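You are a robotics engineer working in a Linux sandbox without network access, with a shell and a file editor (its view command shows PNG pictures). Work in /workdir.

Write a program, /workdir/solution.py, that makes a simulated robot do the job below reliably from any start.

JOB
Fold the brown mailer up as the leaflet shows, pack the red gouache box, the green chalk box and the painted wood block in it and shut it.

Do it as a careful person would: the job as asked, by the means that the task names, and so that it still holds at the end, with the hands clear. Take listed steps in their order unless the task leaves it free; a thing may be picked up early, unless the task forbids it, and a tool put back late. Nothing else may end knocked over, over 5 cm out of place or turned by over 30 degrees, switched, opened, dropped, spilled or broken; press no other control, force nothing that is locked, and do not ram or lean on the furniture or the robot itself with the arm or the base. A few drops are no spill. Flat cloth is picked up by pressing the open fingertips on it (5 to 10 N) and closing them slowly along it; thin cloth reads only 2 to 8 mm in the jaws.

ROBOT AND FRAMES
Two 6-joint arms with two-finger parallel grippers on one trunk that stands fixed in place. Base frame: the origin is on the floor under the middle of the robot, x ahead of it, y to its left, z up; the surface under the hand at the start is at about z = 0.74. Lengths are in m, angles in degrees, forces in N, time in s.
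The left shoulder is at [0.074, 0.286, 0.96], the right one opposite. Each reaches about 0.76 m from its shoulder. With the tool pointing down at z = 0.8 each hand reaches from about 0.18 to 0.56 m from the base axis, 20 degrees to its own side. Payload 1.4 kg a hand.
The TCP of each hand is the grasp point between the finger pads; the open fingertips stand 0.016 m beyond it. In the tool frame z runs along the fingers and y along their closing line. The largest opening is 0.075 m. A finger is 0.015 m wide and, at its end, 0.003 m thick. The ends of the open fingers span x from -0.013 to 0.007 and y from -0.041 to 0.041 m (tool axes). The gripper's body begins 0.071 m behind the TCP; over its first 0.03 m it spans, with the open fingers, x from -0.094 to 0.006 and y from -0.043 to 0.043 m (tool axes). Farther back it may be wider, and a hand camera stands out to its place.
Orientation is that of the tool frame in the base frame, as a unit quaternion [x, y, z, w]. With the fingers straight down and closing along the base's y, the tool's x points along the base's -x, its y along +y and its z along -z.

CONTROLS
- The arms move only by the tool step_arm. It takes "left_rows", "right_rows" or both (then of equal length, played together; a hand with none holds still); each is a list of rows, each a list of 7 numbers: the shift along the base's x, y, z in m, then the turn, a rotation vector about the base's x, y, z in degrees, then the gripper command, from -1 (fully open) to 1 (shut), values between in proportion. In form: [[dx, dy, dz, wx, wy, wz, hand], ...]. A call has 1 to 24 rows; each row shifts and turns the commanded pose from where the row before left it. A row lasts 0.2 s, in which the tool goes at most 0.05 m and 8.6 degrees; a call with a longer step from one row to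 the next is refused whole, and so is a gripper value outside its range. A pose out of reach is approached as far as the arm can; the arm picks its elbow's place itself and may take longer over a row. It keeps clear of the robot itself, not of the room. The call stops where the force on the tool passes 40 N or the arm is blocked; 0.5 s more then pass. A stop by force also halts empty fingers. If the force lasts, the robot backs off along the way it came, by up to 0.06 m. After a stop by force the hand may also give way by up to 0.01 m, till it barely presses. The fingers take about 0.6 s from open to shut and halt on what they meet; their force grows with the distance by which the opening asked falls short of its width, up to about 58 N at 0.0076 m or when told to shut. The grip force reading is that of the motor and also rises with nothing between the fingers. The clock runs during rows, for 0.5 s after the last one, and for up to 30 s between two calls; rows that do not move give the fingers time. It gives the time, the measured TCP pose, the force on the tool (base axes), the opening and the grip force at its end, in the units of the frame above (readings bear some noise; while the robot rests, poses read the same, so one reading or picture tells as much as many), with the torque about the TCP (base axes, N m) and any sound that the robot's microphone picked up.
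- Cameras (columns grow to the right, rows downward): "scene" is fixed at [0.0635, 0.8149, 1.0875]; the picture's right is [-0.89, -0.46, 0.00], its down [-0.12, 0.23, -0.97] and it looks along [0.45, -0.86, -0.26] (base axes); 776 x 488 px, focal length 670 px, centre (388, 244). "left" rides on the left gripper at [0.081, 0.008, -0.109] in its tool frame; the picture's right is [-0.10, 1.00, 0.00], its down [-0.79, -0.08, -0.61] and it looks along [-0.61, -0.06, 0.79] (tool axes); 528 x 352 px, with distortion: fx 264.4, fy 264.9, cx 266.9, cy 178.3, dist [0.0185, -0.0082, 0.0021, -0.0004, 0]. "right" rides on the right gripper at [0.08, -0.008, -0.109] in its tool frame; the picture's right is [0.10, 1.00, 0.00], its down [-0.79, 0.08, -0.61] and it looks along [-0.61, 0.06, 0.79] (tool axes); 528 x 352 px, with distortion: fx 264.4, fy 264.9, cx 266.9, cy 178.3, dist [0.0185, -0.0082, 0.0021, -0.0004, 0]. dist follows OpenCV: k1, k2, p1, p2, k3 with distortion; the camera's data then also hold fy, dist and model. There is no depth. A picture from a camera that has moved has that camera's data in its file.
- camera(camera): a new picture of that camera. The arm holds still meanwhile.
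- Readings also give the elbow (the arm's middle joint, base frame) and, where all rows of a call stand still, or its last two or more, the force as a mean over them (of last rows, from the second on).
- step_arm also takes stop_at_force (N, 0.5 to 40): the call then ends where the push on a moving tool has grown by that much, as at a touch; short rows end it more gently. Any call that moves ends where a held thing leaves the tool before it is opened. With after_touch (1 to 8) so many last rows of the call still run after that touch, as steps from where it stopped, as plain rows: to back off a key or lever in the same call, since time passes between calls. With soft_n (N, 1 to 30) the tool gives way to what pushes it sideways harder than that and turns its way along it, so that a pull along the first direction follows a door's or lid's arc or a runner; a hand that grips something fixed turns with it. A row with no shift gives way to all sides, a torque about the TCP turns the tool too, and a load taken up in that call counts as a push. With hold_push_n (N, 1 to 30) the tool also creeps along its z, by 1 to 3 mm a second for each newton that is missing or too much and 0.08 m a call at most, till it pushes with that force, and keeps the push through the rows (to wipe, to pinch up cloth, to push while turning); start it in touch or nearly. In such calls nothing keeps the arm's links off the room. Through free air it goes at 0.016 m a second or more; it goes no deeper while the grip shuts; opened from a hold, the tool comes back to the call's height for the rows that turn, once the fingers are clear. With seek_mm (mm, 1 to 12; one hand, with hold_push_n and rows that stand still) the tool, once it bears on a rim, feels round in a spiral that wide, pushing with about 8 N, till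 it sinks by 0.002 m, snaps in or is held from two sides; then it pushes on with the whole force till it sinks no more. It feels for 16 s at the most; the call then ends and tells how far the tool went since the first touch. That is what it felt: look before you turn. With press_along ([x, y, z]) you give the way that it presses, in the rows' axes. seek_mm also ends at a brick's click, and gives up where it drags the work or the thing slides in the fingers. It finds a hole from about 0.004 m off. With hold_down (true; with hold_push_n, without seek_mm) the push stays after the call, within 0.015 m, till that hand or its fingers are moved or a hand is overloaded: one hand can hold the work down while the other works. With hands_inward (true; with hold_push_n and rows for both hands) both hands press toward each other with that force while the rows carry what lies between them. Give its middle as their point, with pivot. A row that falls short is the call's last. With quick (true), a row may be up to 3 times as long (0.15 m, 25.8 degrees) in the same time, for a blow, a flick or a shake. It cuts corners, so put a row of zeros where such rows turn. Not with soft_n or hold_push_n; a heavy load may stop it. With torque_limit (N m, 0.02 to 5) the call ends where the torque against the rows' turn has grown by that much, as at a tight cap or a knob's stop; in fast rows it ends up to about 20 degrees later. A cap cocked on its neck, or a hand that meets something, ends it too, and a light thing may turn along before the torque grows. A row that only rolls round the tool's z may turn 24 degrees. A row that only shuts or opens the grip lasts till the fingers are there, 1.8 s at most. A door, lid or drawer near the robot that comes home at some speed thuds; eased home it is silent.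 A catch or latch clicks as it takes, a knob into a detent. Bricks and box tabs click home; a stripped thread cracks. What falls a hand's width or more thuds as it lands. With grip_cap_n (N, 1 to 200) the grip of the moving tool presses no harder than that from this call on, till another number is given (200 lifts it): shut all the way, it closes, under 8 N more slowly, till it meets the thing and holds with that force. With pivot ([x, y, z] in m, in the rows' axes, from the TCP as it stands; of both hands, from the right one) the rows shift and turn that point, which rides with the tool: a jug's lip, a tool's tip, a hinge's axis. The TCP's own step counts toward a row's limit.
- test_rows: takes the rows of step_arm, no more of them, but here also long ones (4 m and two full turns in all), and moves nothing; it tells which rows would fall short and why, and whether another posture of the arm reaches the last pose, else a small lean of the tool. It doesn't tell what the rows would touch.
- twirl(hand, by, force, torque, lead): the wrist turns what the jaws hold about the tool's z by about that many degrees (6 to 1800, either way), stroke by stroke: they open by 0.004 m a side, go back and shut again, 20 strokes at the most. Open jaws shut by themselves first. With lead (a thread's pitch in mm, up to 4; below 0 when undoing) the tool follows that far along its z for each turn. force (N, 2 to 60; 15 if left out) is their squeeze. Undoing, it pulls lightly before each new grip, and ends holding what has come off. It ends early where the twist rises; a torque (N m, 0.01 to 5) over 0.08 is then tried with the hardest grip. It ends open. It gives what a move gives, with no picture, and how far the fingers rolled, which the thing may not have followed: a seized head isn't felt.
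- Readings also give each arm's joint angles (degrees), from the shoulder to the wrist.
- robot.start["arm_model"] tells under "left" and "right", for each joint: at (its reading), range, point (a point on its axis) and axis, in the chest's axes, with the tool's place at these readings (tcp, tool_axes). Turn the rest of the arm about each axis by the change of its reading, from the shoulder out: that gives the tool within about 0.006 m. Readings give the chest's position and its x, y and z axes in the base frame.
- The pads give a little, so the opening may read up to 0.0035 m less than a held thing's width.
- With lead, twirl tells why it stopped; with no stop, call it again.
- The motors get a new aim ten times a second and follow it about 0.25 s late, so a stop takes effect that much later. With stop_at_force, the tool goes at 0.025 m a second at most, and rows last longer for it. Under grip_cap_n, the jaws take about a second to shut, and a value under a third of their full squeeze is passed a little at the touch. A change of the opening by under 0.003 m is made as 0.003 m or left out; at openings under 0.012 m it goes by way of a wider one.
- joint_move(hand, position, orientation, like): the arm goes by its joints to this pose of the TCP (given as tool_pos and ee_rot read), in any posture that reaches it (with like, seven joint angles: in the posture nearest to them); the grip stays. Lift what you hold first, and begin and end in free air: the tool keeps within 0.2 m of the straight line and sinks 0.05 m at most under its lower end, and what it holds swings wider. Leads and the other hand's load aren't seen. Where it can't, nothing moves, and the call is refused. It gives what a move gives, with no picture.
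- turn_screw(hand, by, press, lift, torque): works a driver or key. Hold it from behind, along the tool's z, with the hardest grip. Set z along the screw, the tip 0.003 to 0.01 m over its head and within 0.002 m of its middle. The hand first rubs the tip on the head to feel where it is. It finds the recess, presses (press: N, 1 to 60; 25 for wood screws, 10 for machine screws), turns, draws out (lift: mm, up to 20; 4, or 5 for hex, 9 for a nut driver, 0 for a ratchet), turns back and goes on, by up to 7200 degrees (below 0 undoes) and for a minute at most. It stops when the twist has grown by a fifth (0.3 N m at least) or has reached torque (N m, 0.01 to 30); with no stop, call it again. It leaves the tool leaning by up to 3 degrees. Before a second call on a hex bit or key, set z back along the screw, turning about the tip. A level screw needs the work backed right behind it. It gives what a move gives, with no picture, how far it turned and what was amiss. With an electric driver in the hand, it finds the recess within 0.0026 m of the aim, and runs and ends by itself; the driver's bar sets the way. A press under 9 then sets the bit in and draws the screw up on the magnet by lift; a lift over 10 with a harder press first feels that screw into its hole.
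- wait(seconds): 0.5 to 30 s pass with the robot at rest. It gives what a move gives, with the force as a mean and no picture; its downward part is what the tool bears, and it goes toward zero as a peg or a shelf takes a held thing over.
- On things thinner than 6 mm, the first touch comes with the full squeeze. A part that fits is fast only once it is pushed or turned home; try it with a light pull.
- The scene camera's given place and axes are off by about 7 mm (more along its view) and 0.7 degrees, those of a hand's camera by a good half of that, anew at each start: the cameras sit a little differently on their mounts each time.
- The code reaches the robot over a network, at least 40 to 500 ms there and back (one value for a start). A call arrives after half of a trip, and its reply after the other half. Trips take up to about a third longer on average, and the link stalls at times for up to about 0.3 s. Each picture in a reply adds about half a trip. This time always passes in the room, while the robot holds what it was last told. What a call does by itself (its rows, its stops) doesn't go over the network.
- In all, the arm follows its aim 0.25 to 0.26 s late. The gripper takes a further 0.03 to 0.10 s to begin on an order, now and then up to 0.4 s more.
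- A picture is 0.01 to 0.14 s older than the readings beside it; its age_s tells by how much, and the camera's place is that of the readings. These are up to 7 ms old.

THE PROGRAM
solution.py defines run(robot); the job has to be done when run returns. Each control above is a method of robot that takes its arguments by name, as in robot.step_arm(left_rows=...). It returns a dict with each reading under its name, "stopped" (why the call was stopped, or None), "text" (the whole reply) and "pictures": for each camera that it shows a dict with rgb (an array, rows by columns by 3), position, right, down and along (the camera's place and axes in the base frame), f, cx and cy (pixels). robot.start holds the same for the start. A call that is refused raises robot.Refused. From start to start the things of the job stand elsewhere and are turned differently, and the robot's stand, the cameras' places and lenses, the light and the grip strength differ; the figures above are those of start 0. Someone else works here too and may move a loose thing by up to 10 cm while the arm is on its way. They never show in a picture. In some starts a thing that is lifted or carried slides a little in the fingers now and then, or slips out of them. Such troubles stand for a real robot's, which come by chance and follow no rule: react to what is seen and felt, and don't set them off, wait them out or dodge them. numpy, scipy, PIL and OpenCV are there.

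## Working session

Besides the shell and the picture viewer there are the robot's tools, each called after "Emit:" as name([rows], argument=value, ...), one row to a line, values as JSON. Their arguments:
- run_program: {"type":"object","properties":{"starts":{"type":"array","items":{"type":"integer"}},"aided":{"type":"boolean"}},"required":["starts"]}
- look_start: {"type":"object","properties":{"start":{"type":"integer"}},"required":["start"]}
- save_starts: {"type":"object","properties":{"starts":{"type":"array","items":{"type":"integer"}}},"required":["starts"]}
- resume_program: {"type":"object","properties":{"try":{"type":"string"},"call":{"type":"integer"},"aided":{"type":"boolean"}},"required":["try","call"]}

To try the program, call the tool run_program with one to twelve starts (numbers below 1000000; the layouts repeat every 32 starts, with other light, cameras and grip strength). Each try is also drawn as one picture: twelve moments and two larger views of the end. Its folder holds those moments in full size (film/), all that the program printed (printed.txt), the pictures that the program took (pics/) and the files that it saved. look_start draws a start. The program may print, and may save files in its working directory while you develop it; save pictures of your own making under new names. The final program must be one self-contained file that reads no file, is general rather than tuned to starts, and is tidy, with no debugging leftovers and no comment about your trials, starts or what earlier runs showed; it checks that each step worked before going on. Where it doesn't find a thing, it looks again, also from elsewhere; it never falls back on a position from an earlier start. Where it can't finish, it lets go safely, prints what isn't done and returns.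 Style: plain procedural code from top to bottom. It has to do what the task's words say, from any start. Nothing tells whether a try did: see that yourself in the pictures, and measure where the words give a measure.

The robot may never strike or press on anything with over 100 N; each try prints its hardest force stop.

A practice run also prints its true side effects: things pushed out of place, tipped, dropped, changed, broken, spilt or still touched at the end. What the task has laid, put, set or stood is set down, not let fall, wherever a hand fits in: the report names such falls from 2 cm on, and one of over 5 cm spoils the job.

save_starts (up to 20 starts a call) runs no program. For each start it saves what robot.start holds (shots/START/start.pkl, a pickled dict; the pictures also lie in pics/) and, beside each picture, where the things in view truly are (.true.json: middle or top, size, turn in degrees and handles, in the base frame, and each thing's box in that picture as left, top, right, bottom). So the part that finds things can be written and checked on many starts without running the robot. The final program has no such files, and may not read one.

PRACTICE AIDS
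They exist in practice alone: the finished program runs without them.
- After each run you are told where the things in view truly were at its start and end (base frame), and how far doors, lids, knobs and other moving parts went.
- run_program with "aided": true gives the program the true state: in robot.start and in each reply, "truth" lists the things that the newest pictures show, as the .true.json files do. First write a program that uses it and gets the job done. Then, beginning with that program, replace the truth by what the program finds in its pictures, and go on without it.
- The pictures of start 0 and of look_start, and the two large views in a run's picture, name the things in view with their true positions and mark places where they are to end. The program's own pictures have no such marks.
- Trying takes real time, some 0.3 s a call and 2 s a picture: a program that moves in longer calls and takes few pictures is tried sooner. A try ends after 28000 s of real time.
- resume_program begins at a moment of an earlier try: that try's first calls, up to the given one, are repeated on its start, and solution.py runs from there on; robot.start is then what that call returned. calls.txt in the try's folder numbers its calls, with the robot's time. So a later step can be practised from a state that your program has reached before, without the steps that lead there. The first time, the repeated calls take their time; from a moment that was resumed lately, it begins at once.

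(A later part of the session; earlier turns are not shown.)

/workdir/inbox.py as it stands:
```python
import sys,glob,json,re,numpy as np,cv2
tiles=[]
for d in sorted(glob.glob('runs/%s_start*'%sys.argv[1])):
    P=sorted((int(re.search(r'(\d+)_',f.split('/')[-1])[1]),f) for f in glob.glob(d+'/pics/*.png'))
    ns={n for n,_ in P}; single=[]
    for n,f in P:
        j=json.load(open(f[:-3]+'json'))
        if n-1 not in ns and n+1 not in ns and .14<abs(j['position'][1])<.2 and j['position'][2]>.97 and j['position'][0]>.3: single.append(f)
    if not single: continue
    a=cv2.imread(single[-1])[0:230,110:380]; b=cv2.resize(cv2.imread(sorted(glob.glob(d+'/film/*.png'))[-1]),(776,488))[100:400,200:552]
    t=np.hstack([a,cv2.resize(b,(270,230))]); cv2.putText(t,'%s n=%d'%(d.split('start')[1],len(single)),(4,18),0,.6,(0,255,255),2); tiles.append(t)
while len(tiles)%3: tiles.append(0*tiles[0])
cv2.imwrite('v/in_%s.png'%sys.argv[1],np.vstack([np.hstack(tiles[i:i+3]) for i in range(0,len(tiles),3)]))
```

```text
truly, at the end (base frame, m): brown mailer left wall top middle [0.402, 0.091, 0.811], turned to 85.1 degrees (shut 90.0, open 0.0); brown mailer right wall top middle [0.402, -0.084, 0.811], turned to 89.5 degrees (shut 90.0, open 0.0); brown mailer left outer wall middle [0.402, 0.094, 0.776], turned to 89.6 degrees (shut 90.0, open 0.0); brown mailer right front ear middle [0.37, -0.084, 0.775], turned to 89.5 degrees (shut 90.0, open 0.0); brown mailer left inner wall middle [0.402, 0.087, 0.777], turned to 94.3 degrees (shut 90.0, open 0.0); brown mailer right outer wall middle [0.402, -0.088, 0.776], turned to 89.6 degrees (shut 90.0, open 0.0); brown mailer left lid wing middle [0.404, 0.079, 0.783], turned to 98.8 degrees (shut 90.0, open 0.0); brown mailer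 right inner wall middle [0.402, -0.081, 0.777], turned to 89.9 degrees (shut 90.0, open 0.0); brown mailer right lid wing middle [0.403, -0.073, 0.783], turned to 98.2 degrees (shut 90.0, open 0.0); brown mailer lid middle [0.402, 0.003, 0.808], turned to 91.3 degrees (shut 90.0, open 0.0); brown mailer front wall middle [0.345, 0.003, 0.776], turned to 89.3 degrees (shut 90.0, open 0.0); brown mailer back wall middle [0.458, 0.003, 0.776], turned to 91.1 degrees (shut 90.0, open 0.0); yellow cloth middle [0.577, -0.575, 0.761], its own corners [[0.519, -0.55, 0.741], [0.549, -0.66, 0.741], [0.608, -0.665, 0.741], [0.672, -0.463, 0.741]], 27% lying open; blue t-shirt middle [0.581, 0.588, 0.772], its own corners (two of the hem, then the upper outer ends) [[0.586, 0.509, 0.741], [0.577, 0.581, 0.741], [0.679, 0.637, 0.741], [0.504, 0.533, 0.741]], the middle of its top edge [0.603, 0.672, 0.745], 21% lying open
truly, parts that move: brown mailer left front ear turns from 90 (shut) to 0 (open) degrees: -0 at the start, -3.8 to 171.2 on the way, 89.5 at the end; brown mailer front wall turns from 90 (shut) to 0 (open) degrees: 0 at the start, 0 to 136.6 on the way, 89.3 at the end; brown mailer left outer wall turns from 90 (shut) to 0 (open) degrees: -0 at the start, -0 to 93.3 on the way, 89.6 at the end; brown mailer left wall top turns from 90 (shut) to 0 (open) degrees: 0 at the start, 0 to 86.4 on the way, 85.1 at the end; brown mailer right inner wall turns from 90 (shut) to 0 (open) degrees: 0 at the start, 0 to 134.7 on the way, 89.9 at the end; brown mailer right wall top turns from 90 (shut) to 0 (open) degrees: 0 at the start, 0 to 90 on the way, 89.5 at the end; brown mailer left inner wall turns from 90 (shut) to 0 (open) degrees: 0 at the start, 0 to 129.2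 on the way, 94.3 at the end; brown mailer right outer wall turns from 90 (shut) to 0 (open) degrees: -0 at the start, -0 to 90.4 on the way, 89.6 at the end
Done: finding the mailer
Done: making room on the table
Done: turning the blank
Done: lifting the front wall's edge
Done: folding the back wall
Done: folding the front wall
Done: turning the box
Done: folding the left ears
Done: folding the right ears
Done: locking the left side
Done: locking the right side
Done: packing the red gouache box
Done: packing the green chalk box
Done: packing the painted wood block
Done: folding the tuck
Done: folding the left wing
Done: folding the right wing
Done: shutting the lid

start 137: the program ran to its end; ended at 896 s after 438 calls; force stops 1, the hardest at 42 N; side effects: none; picture: runs/083_start137/film.png
truly, at the start (base frame, m): brown mailer middle [0.489, 0.125, 0.741], turned -166.0 degrees; red gouache box middle [0.369, -0.243, 0.748], turned -24.0 degrees; brown mailer inside top [0.49, 0.121, 0.743], turned -166.0 degrees; green chalk box middle [0.595, -0.264, 0.748], turned -67.0 degrees; painted wood block middle [0.443, 0.405, 0.748], turned 160.0 degrees; brown mailer right lid wing middle [0.43, -0.075, 0.741], turned to 0.0 degrees (shut 90.0, open 0.0); brown mailer right back ear middle [0.401, 0.011, 0.741], turned to 0.0 degrees (shut 90.0, open 0.0); brown mailer right wall top middle [0.33, 0.086, 0.741], turned to -0.0 degrees (shut 90.0, open 0.0); brown mailer right inner wall middle [0.294, 0.078, 0.741], turned to -0.0 degrees (shut 90.0, open 0.0); brown mailer right outer wall middle [0.367, 0.095, 0.741], turned to -0.0 degrees (shut 90.0, open 0.0); brown mailer right front ear middle [0.358, 0.186, 0.741], turned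 to -0.0 degrees (shut 90.0, open 0.0); brown mailer lid middle [0.532, -0.05, 0.741], turned to -0.0 degrees (shut 90.0, open 0.0); brown mailer back wall middle [0.511, 0.037, 0.741], turned to -0.0 degrees (shut 90.0, open 0.0); brown mailer front wall middle [0.467, 0.213, 0.741], turned to 0.0 degrees (shut 90.0, open 0.0); brown mailer tuck flap middle [0.552, -0.133, 0.741], turned to -0.0 degrees (shut 90.0, open 0.0); brown mailer left lid wing middle [0.634, -0.025, 0.741], turned to 0.0 degrees (shut 90.0, open 0.0)
truly, at the end (base frame, m): brown mailer right wall top middle [0.4, -0.088, 0.811], turned to 86.2 degrees (shut 90.0, open 0.0); brown mailer left wall top middle [0.407, 0.087, 0.811], turned to 84.7 degrees (shut 90.0, open 0.0); brown mailer right outer wall middle [0.4, -0.091, 0.776], turned to 89.6 degrees (shut 90.0, open 0.0); brown mailer left outer wall middle [0.407, 0.091, 0.776], turned to 89.6 degrees (shut 90.0, open 0.0); brown mailer right inner wall middle [0.4, -0.084, 0.777], turned to 93.2 degrees (shut 90.0, open 0.0); brown mailer left inner wall middle [0.407, 0.083, 0.777], turned to 94.7 degrees (shut 90.0, open 0.0); brown mailer right lid wing middle [0.402, -0.077, 0.783], turned to 97.2 degrees (shut 90.0, open 0.0); brown mailer left lid wing middle [0.408, 0.076, 0.783], turned to 97.3 degrees (shut 90.0, open 0.0); brown mailer lid middle [0.404, 0.0, 0.808], turned to 91.4 degrees (shut 90.0, open 0.0); brown mailer front wall middle [0.346, 0.002, 0.776], turned to 89.4 degrees (shut 90.0, open 0.0); brown mailer back wall middle [0.459, -0.003, 0.776], turned to 91.0 degrees (shut 90.0, open 0.0); yellow cloth middle [0.677, -0.475, 0.761], its own corners [[0.619, -0.45, 0.741], [0.649, -0.56, 0.741], [0.708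, -0.565, 0.741], [0.772, -0.363, 0.741]], 27% lying open
truly, parts that move: brown mailer right lid wing turns from 90 (shut) to 0 (open) degrees: 0 at the start, -0.1 to 172 on the way, 97.2 at the end; brown mailer right back ear turns from 90 (shut) to 0 (open) degrees: 0 at the start, -7.8 to 147.2 on the way, 89.5 at the end; brown mailer right wall top turns from 90 (shut) to 0 (open) degrees: -0 at the start, -0 to 86.6 on the way, 86.2 at the end; brown mailer right inner wall turns from 90 (shut) to 0 (open) degrees: -0 at the start, -0 to 137.6 on the way, 93.2 at the end; brown mailer right outer wall turns from 90 (shut) to 0 (open) degrees: -0 at the start, -0 to 90.4 on the way, 89.6 at the end; brown mailer right front ear turns from 90 (shut) to 0 (open) degrees: -0 at the start, -4.6 to 166.1 on the way, 89.5 at the end; brown mailer lid turns from 90 (shut) to 0 (open) degrees: -0 at the start, -0.8 to 91.4 on the way, 91.4 at the end; brown mailer back wall turns from 90 (shut) to 0 (open) degrees: -0 at the start, -0 to 138.9 on the way, 91 at the end
Done: finding the mailer
Done: making room on the table
Done: turning the blank
Done: lifting the front wall's edge
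Done: folding the back wall
Done: folding the front wall
Done: turning the box
Done: folding the left ears
Done: folding the right ears
Done: locking the left side
Done: locking the right side
Done: packing the red gouache box
Done: packing the green chalk box
Done: packing the painted wood block
Done: folding the tuck
Done: folding the left wing
Done: folding the right wing
Done: shutting the lid

start 138: the program ran to its end; ended at 1255 s after 576 calls; force stops 0; side effects: none; picture: runs/083_start138/film.png
truly, at the start (base frame, m): brown mailer middle [0.452, 0.107, 0.741], turned -124.0 degrees; red gouache box middle [0.439, -0.248, 0.748], turned -102.0 degrees; brown mailer inside top [0.455, 0.105, 0.743], turned -124.0 degrees; green chalk box middle [0.592, -0.261, 0.748], turned 109.0 degrees; painted wood block middle [0.431, 0.42, 0.748], turned -139.0 degrees; brown mailer right inner wall middle [0.34, -0.059, 0.741], turned to 0.0 degrees (shut 90.0, open 0.0); brown mailer front wall middle [0.377, 0.158, 0.741], turned to 0.0 degrees (shut 90.0, open 0.0); brown mailer right wall top middle [0.36, -0.028, 0.741], turned to 0.0 degrees (shut 90.0, open 0.0); brown mailer right outer wall middle [0.382, 0.003, 0.741], turned to -0.0 degrees (shut 90.0, open 0.0); brown mailer left front ear middle [0.441, 0.251, 0.741], turned to -0.0 degrees (shut 90.0, open 0.0); brown mailer right front ear middle [0.315, 0.064, 0.741], turned to -0.0 degrees (shut 90.0, open 0.0); brown mailer right back ear middle [0.463, -0.036, 0.741], turned to 0.0 degrees (shut 90.0, open 0.0); brown mailer left outer wall middle [0.522, 0.211, 0.741], turned to -0.0 degrees (shut 90.0, open 0.0); brown mailer left wall top middle [0.543,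 0.243, 0.741], turned to 0.0 degrees (shut 90.0, open 0.0); brown mailer back wall middle [0.527, 0.056, 0.741], turned to -0.0 degrees (shut 90.0, open 0.0); brown mailer right lid wing middle [0.542, -0.081, 0.741], turned to 0.0 degrees (shut 90.0, open 0.0)
truly, at the end (base frame, m): brown mailer right wall top middle [0.381, -0.086, 0.81], turned to 93.4 degrees (shut 90.0, open 0.0); brown mailer left wall top middle [0.388, 0.09, 0.811], turned to 85.9 degrees (shut 90.0, open 0.0); brown mailer right outer wall middle [0.381, -0.089, 0.776], turned to 89.6 degrees (shut 90.0, open 0.0); brown mailer right inner wall middle [0.381, -0.082, 0.776], turned to 86.0 degrees (shut 90.0, open 0.0); brown mailer left outer wall middle [0.388, 0.093, 0.776], turned to 89.6 degrees (shut 90.0, open 0.0); brown mailer right lid wing middle [0.383, -0.074, 0.783], turned to 97.9 degrees (shut 90.0, open 0.0); brown mailer left lid wing middle [0.389, 0.078, 0.783], turned to 97.8 degrees (shut 90.0, open 0.0); brown mailer lid middle [0.385, 0.002, 0.808], turned to 91.4 degrees (shut 90.0, open 0.0); brown mailer front wall middle [0.328, 0.004, 0.776], turned to 89.4 degrees (shut 90.0, open 0.0); brown mailer back wall middle [0.44, 0.0, 0.776], turned to 91.0 degrees (shut 90.0, open 0.0); yellow cloth middle [0.677, -0.475, 0.761], its own corners [[0.619, -0.45, 0.741], [0.649, -0.56, 0.741], [0.708, -0.565, 0.741], [0.772, -0.363, 0.741]], 27% lying open
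truly, parts that move: brown mailer right inner wall turns from 90 (shut) to 0 (open) degrees: 0 at the start, 0 to 133.2 on the way, 86 at the end; brown mailer front wall turns from 90 (shut) to 0 (open) degrees: 0 at the start, 0 to 138.2 on the way, 89.4 at the end; brown mailer right wall top turns from 90 (shut) to 0 (open) degrees: 0 at the start, 0 to 94.1 on the way, 93.4 at the end; brown mailer right outer wall turns from 90 (shut) to 0 (open) degrees: -0 at the start, -0 to 90.4 on the way, 89.6 at the end; brown mailer left front ear turns from 90 (shut) to 0 (open) degrees: -0 at the start, -6.6 to 168.1 on the way, 89.5 at the end; brown mailer right front ear turns from 90 (shut) to 0 (open) degrees: -0 at the start, -6.6 to 172 on the way, 89.5 at the end; brown mailer right back ear turns from 90 (shut) to 0 (open) degrees: 0 at the start, -7.6 to 148.2 on the way, 89.5 at the end; brown mailer left outer wall turns from 90 (shut) to 0 (open) degrees: -0 at the start, -0.1 to 91.8 on the way, 89.6 at the end
Done: finding the mailer
Done: making room on the table
Done: turning the blank
Done: lifting the front wall's edge
Done: folding the back wall
Done: folding the front wall
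Done: turning the box
Done: folding the left ears
Done: folding the right ears
Done: locking the left side
Done: locking the right side
Done: packing the red gouache box
Trying again: the green chalk box could not be picked up
Done: packing the green chalk box
Done: packing the painted wood block
Done: folding the tuck
Done: folding the left wing
Done: folding the right wing
Done: shutting the lid

start 139: the program ran to its end; ended at 940 s after 446 calls; force stops 0; side effects: none; picture: runs/083_start139/film.png
truly, at the start (base frame, m): brown mailer middle [0.303, 0.003, 0.741], turned -109.0 degrees; red gouache box middle [0.252, -0.318, 0.748], turned -48.0 degrees; brown mailer inside top [0.307, 0.001, 0.743], turned -109.0 degrees; green chalk box middle [0.391, -0.344, 0.748], turned 1.0 degrees; painted wood block middle [0.375, 0.361, 0.748], turned 141.0 degrees; brown mailer right back ear middle [0.351, -0.133, 0.741], turned to 0.0 degrees (shut 90.0, open 0.0); brown mailer right lid wing middle [0.439, -0.156, 0.741], turned to 0.0 degrees (shut 90.0, open 0.0); brown mailer right wall top middle [0.25, -0.152, 0.741], turned to 0.0 degrees (shut 90.0, open 0.0); brown mailer right inner wall middle [0.237, -0.187, 0.741], turned to 0.0 degrees (shut 90.0, open 0.0); brown mailer right outer wall middle [0.262, -0.116, 0.741], turned to -0.0 degrees (shut 90.0, open 0.0); brown mailer front wall middle [0.217, 0.032, 0.741], turned to 0.0 degrees (shut 90.0, open 0.0); brown mailer left front ear middle [0.255, 0.138, 0.741], turned to -0.0 degrees (shut 90.0, open 0.0); brown mailer left outer wall middle [0.344, 0.121, 0.741], turned to -0.0 degrees (shut 90.0, open 0.0); brown mailer back wall middle [0.389, -0.027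, 0.741], turned to -0.0 degrees (shut 90.0, open 0.0); brown mailer lid middle [0.473, -0.056, 0.741], turned to -0.0 degrees (shut 90.0, open 0.0); brown mailer left wall top middle [0.356, 0.157, 0.741], turned to 0.0 degrees (shut 90.0, open 0.0)
truly, at the end (base frame, m): brown mailer right wall top middle [0.391, -0.089, 0.81], turned to 91.0 degrees (shut 90.0, open 0.0); brown mailer left wall top middle [0.405, 0.086, 0.811], turned to 85.2 degrees (shut 90.0, open 0.0); brown mailer right outer wall middle [0.391, -0.093, 0.776], turned to 89.6 degrees (shut 90.0, open 0.0); brown mailer right inner wall middle [0.391, -0.086, 0.776], turned to 88.4 degrees (shut 90.0, open 0.0); brown mailer left outer wall middle [0.405, 0.089, 0.776], turned to 89.6 degrees (shut 90.0, open 0.0); brown mailer right lid wing middle [0.394, -0.078, 0.783], turned to 98.4 degrees (shut 90.0, open 0.0); brown mailer left inner wall middle [0.404, 0.082, 0.777], turned to 94.2 degrees (shut 90.0, open 0.0); brown mailer left lid wing middle [0.405, 0.074, 0.783], turned to 97.6 degrees (shut 90.0, open 0.0); brown mailer lid middle [0.398, -0.002, 0.808], turned to 91.5 degrees (shut 90.0, open 0.0); brown mailer front wall middle [0.341, 0.002, 0.776], turned to 89.4 degrees (shut 90.0, open 0.0); brown mailer back wall middle [0.454, -0.006, 0.776], turned to 90.9 degrees (shut 90.0, open 0.0); yellow cloth middle [0.527, -0.575, 0.761], its own corners [[0.469, -0.55, 0.741], [0.499, -0.66, 0.741], [0.558, -0.665, 0.741], [0.622, -0.463, 0.741]], 27% lying open; blue t-shirt middle [0.531, 0.588, 0.772], its own corners (two of the hem, then the upper outer ends) [[0.536, 0.509, 0.741], [0.527, 0.581, 0.741], [0.629, 0.637, 0.741], [0.454, 0.533, 0.741]], the middle of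 its top edge [0.553, 0.672, 0.745], 21% lying open
truly, parts that move: brown mailer right back ear turns from 90 (shut) to 0 (open) degrees: 0 at the start, -13.9 to 160.8 on the way, 89.5 at the end; brown mailer right lid wing turns from 90 (shut) to 0 (open) degrees: 0 at the start, 0 to 172 on the way, 98.4 at the end; brown mailer right wall top turns from 90 (shut) to 0 (open) degrees: 0 at the start, 0 to 91.4 on the way, 91 at the end; brown mailer right inner wall turns from 90 (shut) to 0 (open) degrees: 0 at the start, 0 to 134.7 on the way, 88.4 at the end; brown mailer right outer wall turns from 90 (shut) to 0 (open) degrees: -0 at the start, -0 to 90.4 on the way, 89.6 at the end; brown mailer front wall turns from 90 (shut) to 0 (open) degrees: 0 at the start, 0 to 136.6 on the way, 89.4 at the end; brown mailer left front ear turns from 90 (shut) to 0 (open) degrees: -0 at the start, -3.7 to 167.3 on the way, 89.5 at the end; brown mailer left outer wall turns from 90 (shut) to 0 (open) degrees: -0 at the start, -0 to 92.7 on the way, 89.6 at the end
Done: finding the mailer
Done: making room on the table
Done: turning the blank
Done: lifting the front wall's edge
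Done: folding the back wall
Done: folding the front wall
Done: turning the box
Done: folding the left ears
Done: folding the right ears
Done: locking the left side
Done: locking the right side
Done: packing the red gouache box
Done: packing the green chalk box
Done: packing the painted wood block
Done: folding the tuck
Done: folding the left wing
Done: folding the right wing
Done: shutting the lid

start 140: the program ran to its end; ended at 1020 s after 430 calls; force stops 0; side effects: none; picture: runs/083_start140/film.png
truly, at the start (base frame, m): brown mailer middle [0.461, 0.027, 0.741], turned -96.0 degrees; red gouache box middle [0.418, -0.347, 0.748], turned 174.0 degrees; brown mailer inside top [0.465, 0.027, 0.743], turned -96.0 degrees; green chalk box middle [0.578, -0.342, 0.748], turned 33.0 degrees; painted wood block middle [0.526, 0.372, 0.748], turned -101.0 degrees; brown mailer left front ear middle [0.384, 0.149, 0.741], turned to -0.0 degrees (shut 90.0, open 0.0); brown mailer front wall middle [0.371, 0.037, 0.741], turned to 0.0 degrees (shut 90.0, open 0.0); brown mailer left outer wall middle [0.475, 0.152, 0.741], turned to -0.0 degrees (shut 90.0, open 0.0); brown mailer right front ear middle [0.36, -0.075, 0.741], turned to -0.0 degrees (shut 90.0, open 0.0); brown mailer left wall top middle [0.479, 0.19, 0.741], turned to 0.0 degrees (shut 90.0, open 0.0); brown mailer right inner wall middle [0.44, -0.172, 0.741], turned to 0.0 degrees (shut 90.0, open 0.0); brown mailer right wall top middle [0.444, -0.135, 0.741], turned to 0.0 degrees (shut 90.0, open 0.0); brown mailer left inner wall middle [0.483, 0.227, 0.741], turned to 0.0 degrees (shut 90.0, open 0.0); brown mailer right outer wall middle [0.448, -0.098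, 0.741], turned to -0.0 degrees (shut 90.0, open 0.0); brown mailer left back ear middle [0.563, 0.13, 0.741], turned to 0.0 degrees (shut 90.0, open 0.0); brown mailer back wall middle [0.552, 0.017, 0.741], turned to -0.0 degrees (shut 90.0, open 0.0)
truly, at the end (base frame, m): brown mailer left wall top middle [0.397, 0.09, 0.811], turned to 84.9 degrees (shut 90.0, open 0.0); brown mailer right wall top middle [0.38, -0.085, 0.81], turned to 93.0 degrees (shut 90.0, open 0.0); brown mailer left outer wall middle [0.397, 0.093, 0.776], turned to 89.6 degrees (shut 90.0, open 0.0); brown mailer left inner wall middle [0.397, 0.086, 0.777], turned to 94.5 degrees (shut 90.0, open 0.0); brown mailer right outer wall middle [0.379, -0.088, 0.776], turned to 89.6 degrees (shut 90.0, open 0.0); brown mailer left lid wing middle [0.397, 0.078, 0.783], turned to 98.0 degrees (shut 90.0, open 0.0); brown mailer right inner wall middle [0.38, -0.081, 0.776], turned to 86.4 degrees (shut 90.0, open 0.0); brown mailer right lid wing middle [0.382, -0.073, 0.783], turned to 98.1 degrees (shut 90.0, open 0.0); brown mailer lid middle [0.389, 0.002, 0.808], turned to 91.3 degrees (shut 90.0, open 0.0); brown mailer front wall middle [0.332, 0.008, 0.776], turned to 89.3 degrees (shut 90.0, open 0.0); brown mailer back wall middle [0.444, -0.003, 0.776], turned to 91.1 degrees (shut 90.0, open 0.0)
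truly, parts that move: brown mailer left front ear turns from 90 (shut) to 0 (open) degrees: -0 at the start, -6.8 to 172 on the way, 89.5 at the end; brown mailer front wall turns from 90 (shut) to 0 (open) degrees: 0 at the start, 0 to 138.4 on the way, 89.3 at the end; brown mailer left outer wall turns from 90 (shut) to 0 (open) degrees: -0 at the start, -0 to 92.8 on the way, 89.6 at the end; brown mailer right front ear turns from 90 (shut) to 0 (open) degrees: -0 at the start, -6.8 to 172 on the way, 89.5 at the end; brown mailer left wall top turns from 90 (shut) to 0 (open) degrees: 0 at the start, -1.2 to 86.3 on the way, 84.9 at the end; brown mailer right inner wall turns from 90 (shut) to 0 (open) degrees: 0 at the start, 0 to 131.8 on the way, 86.4 at the end; brown mailer right wall top turns from 90 (shut) to 0 (open) degrees: 0 at the start, -0.9 to 94 on the way, 93 at the end; brown mailer left inner wall turns from 90 (shut) to 0 (open) degrees: 0 at the start, 0 to 133.9 on the way, 94.5 at the end
Done: finding the mailer
Done: making room on the table
Done: turning the blank
Done: lifting the front wall's edge
Done: folding the back wall
Done: folding the front wall
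Done: turning the box
Done: folding the left ears
Done: folding the right ears
Done: locking the left side
Done: locking the right side
Done: packing the red gouache box
Done: packing the green chalk box
Done: packing the painted wood block
Done: folding the tuck
Done: folding the left wing
Done: folding the right wing
Done: shutting the lid

start 141: the program ran to its end; ended at 1054 s after 439 calls; force stops 0; side effects: none; picture: runs/083_start141/film.png
truly, at the start (base frame, m): brown mailer middle [0.433, 0.188, 0.741], turned -134.0 degrees; red gouache box middle [0.363, -0.204, 0.748], turned -156.0 degrees; brown mailer inside top [0.436, 0.185, 0.743], turned -134.0 degrees; green chalk box middle [0.493, -0.181, 0.748], turned -143.0 degrees; painted wood block middle [0.387, 0.497, 0.748], turned 135.0 degrees; brown mailer right inner wall middle [0.293, 0.045, 0.741], turned to 0.0 degrees (shut 90.0, open 0.0); brown mailer right wall top middle [0.319, 0.071, 0.741], turned to 0.0 degrees (shut 90.0, open 0.0); brown mailer right outer wall middle [0.345, 0.098, 0.741], turned to -0.0 degrees (shut 90.0, open 0.0); brown mailer front wall middle [0.368, 0.252, 0.741], turned to 0.0 degrees (shut 90.0, open 0.0); brown mailer right back ear middle [0.418, 0.045, 0.741], turned to 0.0 degrees (shut 90.0, open 0.0); brown mailer right front ear middle [0.29, 0.17, 0.741], turned to -0.0 degrees (shut 90.0, open 0.0); brown mailer left front ear middle [0.448, 0.331, 0.741], turned to -0.0 degrees (shut 90.0, open 0.0); brown mailer right lid wing middle [0.488, -0.013, 0.741], turned to 0.0 degrees (shut 90.0, open 0.0); brown mailer left outer wall middle [0.521, 0.278, 0.741], turned to -0.0 degrees (shut 90.0, open 0.0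); brown mailer back wall middle [0.498, 0.124, 0.741], turned to -0.0 degrees (shut 90.0, open 0.0); brown mailer left wall top middle [0.548, 0.305, 0.741], turned to 0.0 degrees (shut 90.0, open 0.0)
truly, at the end (base frame, m): brown mailer right wall top middle [0.387, -0.091, 0.81], turned to 93.1 degrees (shut 90.0, open 0.0); brown mailer left wall top middle [0.402, 0.084, 0.81], turned to 92.8 degrees (shut 90.0, open 0.0); brown mailer right outer wall middle [0.387, -0.094, 0.776], turned to 89.6 degrees (shut 90.0, open 0.0); brown mailer right inner wall middle [0.387, -0.087, 0.776], turned to 86.3 degrees (shut 90.0, open 0.0); brown mailer left outer wall middle [0.402, 0.087, 0.776], turned to 89.6 degrees (shut 90.0, open 0.0); brown mailer right lid wing middle [0.39, -0.079, 0.783], turned to 98.3 degrees (shut 90.0, open 0.0); brown mailer left inner wall middle [0.402, 0.08, 0.776], turned to 86.6 degrees (shut 90.0, open 0.0); brown mailer left lid wing middle [0.403, 0.072, 0.783], turned to 98.4 degrees (shut 90.0, open 0.0); yellow cloth middle [0.577, -0.425, 0.761], its own corners [[0.519, -0.4, 0.741], [0.549, -0.51, 0.741], [0.608, -0.515, 0.741], [0.672, -0.313, 0.741]], 27% lying open; brown mailer lid middle [0.395, -0.003, 0.808], turned to 91.3 degrees (shut 90.0, open 0.0); brown mailer front wall middle [0.338, 0.001, 0.776], turned to 89.3 degrees (shut 90.0, open 0.0); brown mailer back wall middle [0.45, -0.008, 0.776], turned to 91.1 degrees (shut 90.0, open 0.0)
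truly, parts that move: brown mailer right inner wall turns from 90 (shut) to 0 (open) degrees: 0 at the start, 0 to 133 on the way, 86.3 at the end; brown mailer right wall top turns from 90 (shut) to 0 (open) degrees: 0 at the start, -0.1 to 94 on the way, 93.1 at the end; brown mailer right outer wall turns from 90 (shut) to 0 (open) degrees: -0 at the start, -0 to 90.4 on the way, 89.6 at the end; brown mailer front wall turns from 90 (shut) to 0 (open) degrees: 0 at the start, 0 to 137.7 on the way, 89.3 at the end; brown mailer right back ear turns from 90 (shut) to 0 (open) degrees: 0 at the start, -11.7 to 150.1 on the way, 89.5 at the end; brown mailer right front ear turns from 90 (shut) to 0 (open) degrees: -0 at the start, -5.6 to 170.3 on the way, 89.5 at the end; brown mailer left front ear turns from 90 (shut) to 0 (open) degrees: -0 at the start, -5.6 to 169 on the way, 89.5 at the end; brown mailer right lid wing turns from 90 (shut) to 0 (open) degrees: 0 at the start, -0.1 to 172 on the way, 98.3 at the end
Done: finding the mailer
Done: making room on the table
Done: turning the blank
Done: lifting the front wall's edge
Done: folding the back wall
Done: folding the front wall
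Done: turning the box
Done: folding the left ears
Done: folding the right ears
Done: locking the left side
Done: locking the right side
Done: packing the red gouache box
Done: packing the green chalk box
Done: packing the painted wood block
Done: folding the tuck
Done: folding the left wing
Done: folding the right wing
Done: shutting the lid

start 142: the program ran to its end; ended at 1235 s after 485 calls; force stops 0; side effects: none; picture: runs/083_start142/film.png
truly, at the start (base frame, m): brown mailer middle [0.456, 0.041, 0.741], turned -37.0 degrees; red gouache box middle [0.382, -0.271, 0.748], turned -152.0 degrees; brown mailer inside top [0.458, 0.045, 0.743], turned -37.0 degrees; green chalk box middle [0.575, -0.212, 0.748], turned 53.0 degrees; painted wood block middle [0.49, 0.429, 0.748], turned -61.0 degrees; brown mailer front wall middle [0.401, -0.031, 0.741], turned to 0.0 degrees (shut 90.0, open 0.0); brown mailer left front ear middle [0.312, 0.039, 0.741], turned to -0.0 degrees (shut 90.0, open 0.0); brown mailer left inner wall middle [0.296, 0.163, 0.741], turned to 0.0 degrees (shut 90.0, open 0.0); brown mailer left wall top middle [0.326, 0.141, 0.741], turned to 0.0 degrees (shut 90.0, open 0.0); brown mailer left outer wall middle [0.356, 0.118, 0.741], turned to -0.0 degrees (shut 90.0, open 0.0); brown mailer right front ear middle [0.491, -0.098, 0.741], turned to -0.0 degrees (shut 90.0, open 0.0); brown mailer left back ear middle [0.421, 0.181, 0.741], turned to 0.0 degrees (shut 90.0, open 0.0); brown mailer right outer wall middle [0.555, -0.035, 0.741], turned to -0.0 degrees (shut 90.0, open 0.0); brown mailer left lid wing middle [0.482, 0.249, 0.741], turned to 0.0 degrees (shut 90.0, open 0.0); brown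 mailer back wall middle [0.511, 0.114, 0.741], turned to -0.0 degrees (shut 90.0, open 0.0); brown mailer right wall top middle [0.586, -0.058, 0.741], turned to 0.0 degrees (shut 90.0, open 0.0)
truly, at the end (base frame, m): brown mailer right wall top middle [0.38, -0.09, 0.81], turned to 93.1 degrees (shut 90.0, open 0.0); brown mailer left wall top middle [0.397, 0.085, 0.811], turned to 88.9 degrees (shut 90.0, open 0.0); brown mailer right outer wall middle [0.38, -0.093, 0.776], turned to 89.6 degrees (shut 90.0, open 0.0); brown mailer left outer wall middle [0.397, 0.088, 0.776], turned to 89.6 degrees (shut 90.0, open 0.0); brown mailer right inner wall middle [0.38, -0.086, 0.776], turned to 86.3 degrees (shut 90.0, open 0.0); brown mailer right lid wing middle [0.383, -0.078, 0.783], turned to 98.8 degrees (shut 90.0, open 0.0); brown mailer left inner wall middle [0.397, 0.081, 0.777], turned to 90.5 degrees (shut 90.0, open 0.0); brown mailer left lid wing middle [0.397, 0.073, 0.783], turned to 99.1 degrees (shut 90.0, open 0.0); brown mailer lid middle [0.389, -0.002, 0.808], turned to 91.5 degrees (shut 90.0, open 0.0); brown mailer front wall middle [0.332, 0.003, 0.776], turned to 89.4 degrees (shut 90.0, open 0.0); brown mailer back wall middle [0.444, -0.008, 0.776], turned to 90.9 degrees (shut 90.0, open 0.0); yellow cloth middle [0.677, -0.475, 0.761], its own corners [[0.619, -0.45, 0.741], [0.649, -0.56, 0.741], [0.708, -0.565, 0.741], [0.772, -0.363, 0.741]], 27% lying open
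truly, parts that move: brown mailer front wall turns from 90 (shut) to 0 (open) degrees: 0 at the start, 0 to 135.7 on the way, 89.4 at the end; brown mailer left front ear turns from 90 (shut) to 0 (open) degrees: -0 at the start, -2.4 to 172 on the way, 89.5 at the end; brown mailer left inner wall turns from 90 (shut) to 0 (open) degrees: 0 at the start, -0.1 to 132.9 on the way, 90.5 at the end; brown mailer left wall top turns from 90 (shut) to 0 (open) degrees: 0 at the start, -1.1 to 89.3 on the way, 88.9 at the end; brown mailer left outer wall turns from 90 (shut) to 0 (open) degrees: -0 at the start, -0 to 92.6 on the way, 89.6 at the end; brown mailer right front ear turns from 90 (shut) to 0 (open) degrees: -0 at the start, -2.4 to 171.4 on the way, 89.5 at the end; brown mailer left back ear turns from 90 (shut) to 0 (open) degrees: 0 at the start, -12.4 to 154.2 on the way, 89.5 at the end; brown mailer right outer wall turns from 90 (shut) to 0 (open) degrees: -0 at the start, -0 to 90.4 on the way, 89.6 at the end
Done: finding the mailer
Done: making room on the table
Done: turning the blank
Done: lifting the front wall's edge
Done: folding the back wall
Done: folding the front wall
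Done: turning the box
Done: folding the left ears
Done: folding the right ears
Done: locking the left side
Done: locking the right side
Done: packing the red gouache box
The green chalk box slipped out of the fingers
Done: packing the green chalk box
Done: packing the painted wood block
Done: folding the tuck
Done: folding the left wing
Done: folding the right wing
Done: shutting the lid

start 143: the program ran to its end; ended at 888 s after 420 calls; force stops 0; side effects: none; picture: runs/083_start143/film.png
truly, at the start (base frame, m): brown mailer middle [0.4, -0.052, 0.741], turned -86.0 degrees; red gouache box middle [0.382, -0.353, 0.748], turned -162.0 degrees; brown mailer inside top [0.404, -0.051, 0.743], turned -86.0 degrees; green chalk box middle [0.55, -0.374, 0.748], turned -155.0 degrees; painted wood block middle [0.47, 0.342, 0.748], turned 14.0 degrees; brown mailer right inner wall middle [0.413, -0.252, 0.741], turned to 0.0 degrees (shut 90.0, open 0.0); brown mailer right wall top middle [0.411, -0.215, 0.741], turned to 0.0 degrees (shut 90.0, open 0.0); brown mailer right front ear middle [0.318, -0.17, 0.741], turned to -0.0 degrees (shut 90.0, open 0.0); brown mailer right outer wall middle [0.408, -0.177, 0.741], turned to -0.0 degrees (shut 90.0, open 0.0); brown mailer right back ear middle [0.497, -0.158, 0.741], turned to 0.0 degrees (shut 90.0, open 0.0); blue t-shirt middle [0.631, 0.588, 0.772], its own corners (two of the hem, then the upper outer ends) [[0.636, 0.509, 0.741], [0.627, 0.581, 0.741], [0.729, 0.637, 0.741], [0.554, 0.533, 0.741]], the middle of its top edge [0.653, 0.672, 0.745], 21% lying open; brown mailer front wall middle [0.309, -0.058, 0.741], turned to 0.0 degrees (shut 90.0, open 0.0);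 brown mailer left inner wall middle [0.386, 0.149, 0.741], turned to 0.0 degrees (shut 90.0, open 0.0); brown mailer back wall middle [0.491, -0.045, 0.741], turned to -0.0 degrees (shut 90.0, open 0.0); brown mailer right lid wing middle [0.587, -0.144, 0.741], turned to 0.0 degrees (shut 90.0, open 0.0); brown mailer left wall top middle [0.389, 0.111, 0.741], turned to 0.0 degrees (shut 90.0, open 0.0)
truly, at the end (base frame, m): brown mailer right wall top middle [0.382, -0.093, 0.81], turned to 92.9 degrees (shut 90.0, open 0.0); brown mailer left wall top middle [0.396, 0.082, 0.81], turned to 91.0 degrees (shut 90.0, open 0.0); brown mailer right outer wall middle [0.382, -0.096, 0.776], turned to 89.6 degrees (shut 90.0, open 0.0); brown mailer right inner wall middle [0.383, -0.089, 0.776], turned to 86.5 degrees (shut 90.0, open 0.0); brown mailer right lid wing middle [0.385, -0.082, 0.783], turned to 97.6 degrees (shut 90.0, open 0.0); brown mailer left outer wall middle [0.396, 0.085, 0.776], turned to 89.6 degrees (shut 90.0, open 0.0); brown mailer left inner wall middle [0.396, 0.078, 0.776], turned to 88.4 degrees (shut 90.0, open 0.0); brown mailer left lid wing middle [0.397, 0.07, 0.783], turned to 98.1 degrees (shut 90.0, open 0.0); brown mailer lid middle [0.39, -0.006, 0.808], turned to 91.5 degrees (shut 90.0, open 0.0); brown mailer front wall middle [0.333, -0.001, 0.776], turned to 89.4 degrees (shut 90.0, open 0.0); brown mailer back wall middle [0.445, -0.01, 0.776], turned to 90.9 degrees (shut 90.0, open 0.0); yellow cloth middle [0.627, -0.575, 0.761], its own corners [[0.569, -0.55, 0.741], [0.599, -0.66, 0.741], [0.658, -0.665, 0.741], [0.722, -0.463, 0.741]], 27% lying open; blue t-shirt middle [0.631, 0.588, 0.772], its own corners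 (two of the hem, then the upper outer ends) [[0.636, 0.509, 0.741], [0.627, 0.581, 0.741], [0.729, 0.637, 0.741], [0.554, 0.533, 0.741]], the middle of its top edge [0.653, 0.672, 0.745], 21% lying open
truly, parts that move: brown mailer right inner wall turns from 90 (shut) to 0 (open) degrees: 0 at the start, 0 to 132.7 on the way, 86.5 at the end; brown mailer right wall top turns from 90 (shut) to 0 (open) degrees: 0 at the start, -0.1 to 93.2 on the way, 92.9 at the end; brown mailer right front ear turns from 90 (shut) to 0 (open) degrees: -0 at the start, -8.3 to 172 on the way, 89.5 at the end; brown mailer right outer wall turns from 90 (shut) to 0 (open) degrees: -0 at the start, -0 to 90.4 on the way, 89.6 at the end; brown mailer right back ear turns from 90 (shut) to 0 (open) degrees: 0 at the start, -5.8 to 154.9 on the way, 89.5 at the end; brown mailer front wall turns from 90 (shut) to 0 (open) degrees: 0 at the start, 0 to 139.1 on the way, 89.4 at the end; brown mailer left inner wall turns from 90 (shut) to 0 (open) degrees: 0 at the start, 0 to 132.7 on the way, 88.4 at the end; brown mailer back wall turns from 90 (shut) to 0 (open) degrees: -0 at the start, -0 to 137.8 on the way, 90.9 at the end
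Done: finding the mailer
Done: making room on the table
Done: turning the blank
Done: lifting the front wall's edge
Done: folding the back wall
Done: folding the front wall
Done: turning the box
Done: folding the left ears
Done: folding the right ears
Done: locking the left side
Done: locking the right side
Done: packing the red gouache box
Done: packing the green chalk box
Done: packing the painted wood block
Done: folding the tuck
Done: folding the left wing
Done: folding the right wing
Done: shutting the lid

start 150: the program ran to its end; ended at 1174 s after 494 calls; force stops 0; side effects: none; picture: runs/083_start150/film.png
truly, at the start (base frame, m): brown mailer middle [0.5, 0.079, 0.741], turned -136.0 degrees; red gouache box middle [0.36, -0.296, 0.748], turned 22.0 degrees; brown mailer inside top [0.503, 0.076, 0.743], turned -136.0 degrees; green chalk box middle [0.593, -0.301, 0.748], turned -74.0 degrees; painted wood block middle [0.478, 0.335, 0.748], turned -82.0 degrees; brown mailer right inner wall middle [0.356, -0.06, 0.741], turned to 0.0 degrees (shut 90.0, open 0.0); brown mailer right wall top middle [0.382, -0.035, 0.741], turned to 0.0 degrees (shut 90.0, open 0.0); brown mailer right outer wall middle [0.41, -0.008, 0.741], turned to -0.0 degrees (shut 90.0, open 0.0); brown mailer right back ear middle [0.481, -0.064, 0.741], turned to 0.0 degrees (shut 90.0, open 0.0); brown mailer right front ear middle [0.357, 0.065, 0.741], turned to -0.0 degrees (shut 90.0, open 0.0); brown mailer right lid wing middle [0.55, -0.124, 0.741], turned to 0.0 degrees (shut 90.0, open 0.0); brown mailer front wall middle [0.437, 0.144, 0.741], turned to 0.0 degrees (shut 90.0, open 0.0); brown mailer back wall middle [0.563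, 0.014, 0.741], turned to -0.0 degrees (shut 90.0, open 0.0); brown mailer lid middle [0.625, -0.051, 0.741], turned to -0.0 degrees (shut 90.0, open 0.0); brown mailer left front ear middle [0.518, 0.222, 0.741], turned to -0.0 degrees (shut 90.0, open 0.0); brown mailer tuck flap middle [0.685, -0.112, 0.741], turned to -0.0 degrees (shut 90.0, open 0.0)
truly, at the end (base frame, m): brown mailer left wall top middle [0.403, 0.086, 0.811], turned to 83.3 degrees (shut 90.0, open 0.0); brown mailer right wall top middle [0.397, -0.09, 0.81], turned to 92.9 degrees (shut 90.0, open 0.0); brown mailer left outer wall middle [0.403, 0.089, 0.776], turned to 89.6 degrees (shut 90.0, open 0.0); brown mailer right outer wall middle [0.397, -0.093, 0.776], turned to 89.6 degrees (shut 90.0, open 0.0); brown mailer left inner wall middle [0.403, 0.082, 0.777], turned to 96.1 degrees (shut 90.0, open 0.0); brown mailer right inner wall middle [0.397, -0.086, 0.776], turned to 86.5 degrees (shut 90.0, open 0.0); brown mailer left lid wing middle [0.404, 0.074, 0.783], turned to 98.4 degrees (shut 90.0, open 0.0); brown mailer right lid wing middle [0.399, -0.078, 0.783], turned to 98.6 degrees (shut 90.0, open 0.0); brown mailer lid middle [0.4, -0.002, 0.808], turned to 91.3 degrees (shut 90.0, open 0.0); brown mailer front wall middle [0.343, 0.0, 0.776], turned to 89.3 degrees (shut 90.0, open 0.0); brown mailer back wall middle [0.456, -0.004, 0.776], turned to 91.1 degrees (shut 90.0, open 0.0)
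truly, parts that move: brown mailer right inner wall turns from 90 (shut) to 0 (open) degrees: 0 at the start, 0 to 133.3 on the way, 86.5 at the end; brown mailer right wall top turns from 90 (shut) to 0 (open) degrees: 0 at the start, -1.2 to 94 on the way, 92.9 at the end; brown mailer right outer wall turns from 90 (shut) to 0 (open) degrees: -0 at the start, -0 to 90.4 on the way, 89.6 at the end; brown mailer right back ear turns from 90 (shut) to 0 (open) degrees: 0 at the start, -8.2 to 151.3 on the way, 89.5 at the end; brown mailer right front ear turns from 90 (shut) to 0 (open) degrees: -0 at the start, -7.3 to 169.4 on the way, 89.5 at the end; brown mailer right lid wing turns from 90 (shut) to 0 (open) degrees: 0 at the start, -0.2 to 172 on the way, 98.6 at the end; brown mailer front wall turns from 90 (shut) to 0 (open) degrees: 0 at the start, 0 to 138.6 on the way, 89.3 at the end; brown mailer back wall turns from 90 (shut) to 0 (open) degrees: -0 at the start, -0 to 139 on the way, 91.1 at the end
Done: finding the mailer
Done: making room on the table
Done: turning the blank
Done: lifting the front wall's edge
Done: folding the back wall
Done: folding the front wall
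Done: turning the box
Done: folding the left ears
Done: folding the right ears
Done: locking the left side
Done: locking the right side
Done: packing the red gouache box
Done: packing the green chalk box
Done: packing the painted wood block
Done: folding the tuck
Done: folding the left wing
Done: folding the right wing
Done: shutting the lid

start 151: the program ran to its end; ended at 991 s after 463 calls; force stops 0; side effects: none; picture: runs/083_start151/film.png
truly, at the start (base frame, m): brown mailer middle [0.32, 0.168, 0.741], turned -131.0 degrees; red gouache box middle [0.222, -0.162, 0.748], turned -136.0 degrees; brown mailer inside top [0.323, 0.165, 0.743], turned -131.0 degrees; green chalk box middle [0.351, -0.154, 0.748], turned -6.0 degrees; painted wood block middle [0.287, 0.491, 0.748], turned -59.0 degrees; brown mailer front wall middle [0.252, 0.227, 0.741], turned to 0.0 degrees (shut 90.0, open 0.0); brown mailer left front ear middle [0.326, 0.312, 0.741], turned to -0.0 degrees (shut 90.0, open 0.0); brown mailer left outer wall middle [0.402, 0.263, 0.741], turned to -0.0 degrees (shut 90.0, open 0.0); brown mailer right back ear middle [0.315, 0.024, 0.741], turned to 0.0 degrees (shut 90.0, open 0.0); brown mailer right wall top middle [0.214, 0.044, 0.741], turned to 0.0 degrees (shut 90.0, open 0.0); brown mailer left wall top middle [0.427, 0.292, 0.741], turned to 0.0 degrees (shut 90.0, open 0.0); brown mailer right outer wall middle [0.239, 0.073, 0.741], turned to -0.0 degrees (shut 90.0, open 0.0); brown mailer right inner wall middle [0.19, 0.016, 0.741], turned to 0.0 degrees (shut 90.0, open 0.0); brown mailer right lid wing middle [0.388, -0.029, 0.741], turned to 0.0 degrees (shut 90.0, open 0.0); brown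 mailer back wall middle [0.39, 0.108, 0.741], turned to -0.0 degrees (shut 90.0, open 0.0); brown mailer left inner wall middle [0.451, 0.32, 0.741], turned to 0.0 degrees (shut 90.0, open 0.0)
truly, at the end (base frame, m): brown mailer right wall top middle [0.396, -0.088, 0.81], turned to 93.0 degrees (shut 90.0, open 0.0); brown mailer left wall top middle [0.398, 0.087, 0.811], turned to 86.5 degrees (shut 90.0, open 0.0); brown mailer right outer wall middle [0.396, -0.092, 0.776], turned to 89.6 degrees (shut 90.0, open 0.0); brown mailer left outer wall middle [0.398, 0.09, 0.776], turned to 89.6 degrees (shut 90.0, open 0.0); brown mailer right inner wall middle [0.396, -0.084, 0.776], turned to 86.4 degrees (shut 90.0, open 0.0); brown mailer left inner wall middle [0.398, 0.083, 0.777], turned to 92.9 degrees (shut 90.0, open 0.0); yellow cloth middle [0.527, -0.431, 0.758], its own corners [[0.472, -0.411, 0.741], [0.505, -0.516, 0.741], [0.565, -0.526, 0.741], [0.618, -0.313, 0.741]], 27% lying open; brown mailer right lid wing middle [0.397, -0.077, 0.783], turned to 97.4 degrees (shut 90.0, open 0.0); brown mailer left lid wing middle [0.399, 0.075, 0.783], turned to 98.4 degrees (shut 90.0, open 0.0); brown mailer lid middle [0.397, -0.001, 0.808], turned to 91.3 degrees (shut 90.0, open 0.0); brown mailer front wall middle [0.34, 0.0, 0.776], turned to 89.3 degrees (shut 90.0, open 0.0); brown mailer back wall middle [0.453, -0.001, 0.776], turned to 91.1 degrees (shut 90.0, open 0.0)
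truly, parts that move: brown mailer front wall turns from 90 (shut) to 0 (open) degrees: 0 at the start, 0 to 137.9 on the way, 89.3 at the end; brown mailer left front ear turns from 90 (shut) to 0 (open) degrees: -0 at the start, -6 to 169.5 on the way, 89.5 at the end; brown mailer left outer wall turns from 90 (shut) to 0 (open) degrees: -0 at the start, -0 to 92.7 on the way, 89.6 at the end; brown mailer right back ear turns from 90 (shut) to 0 (open) degrees: 0 at the start, -11.2 to 149.9 on the way, 89.5 at the end; brown mailer right wall top turns from 90 (shut) to 0 (open) degrees: 0 at the start, 0 to 94 on the way, 93 at the end; brown mailer left wall top turns from 90 (shut) to 0 (open) degrees: 0 at the start, 0 to 86.9 on the way, 86.5 at the end; brown mailer right outer wall turns from 90 (shut) to 0 (open) degrees: -0 at the start, -0 to 90.4 on the way, 89.6 at the end; brown mailer right inner wall turns from 90 (shut) to 0 (open) degrees: 0 at the start, 0 to 137.4 on the way, 86.4 at the end
Done: finding the mailer
Done: making room on the table
Done: turning the blank
Done: lifting the front wall's edge
Done: folding the back wall
Done: folding the front wall
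Done: turning the box
Done: folding the left ears
Done: folding the right ears
Done: locking the left side
Done: locking the right side
Done: packing the red gouache box
Done: packing the green chalk box
Done: packing the painted wood block
Done: folding the tuck
Done: folding the left wing
Done: folding the right wing
Done: shutting the lid
```

```bash
cd /workdir && python3 inbox.py 083; ls v/in_083.png; ls runs/083_start151 runs/083_start151/film | head -40; grep -l "yellow cloth" -r shots/23 shots/55 2>/dev/null | head -3
```

```text
v/in_083.png
runs/083_start151:
calls.txt
film
film.png
pics
printed.txt
solution.py

runs/083_start151/film:
00_0s.png
01_36s.png
02_84s.png
03_114s.png
04_167s.png
05_243s.png
06_339s.png
07_469s.png
08_646s.png
09_758s.png
10_890s.png
11_991s.png
```

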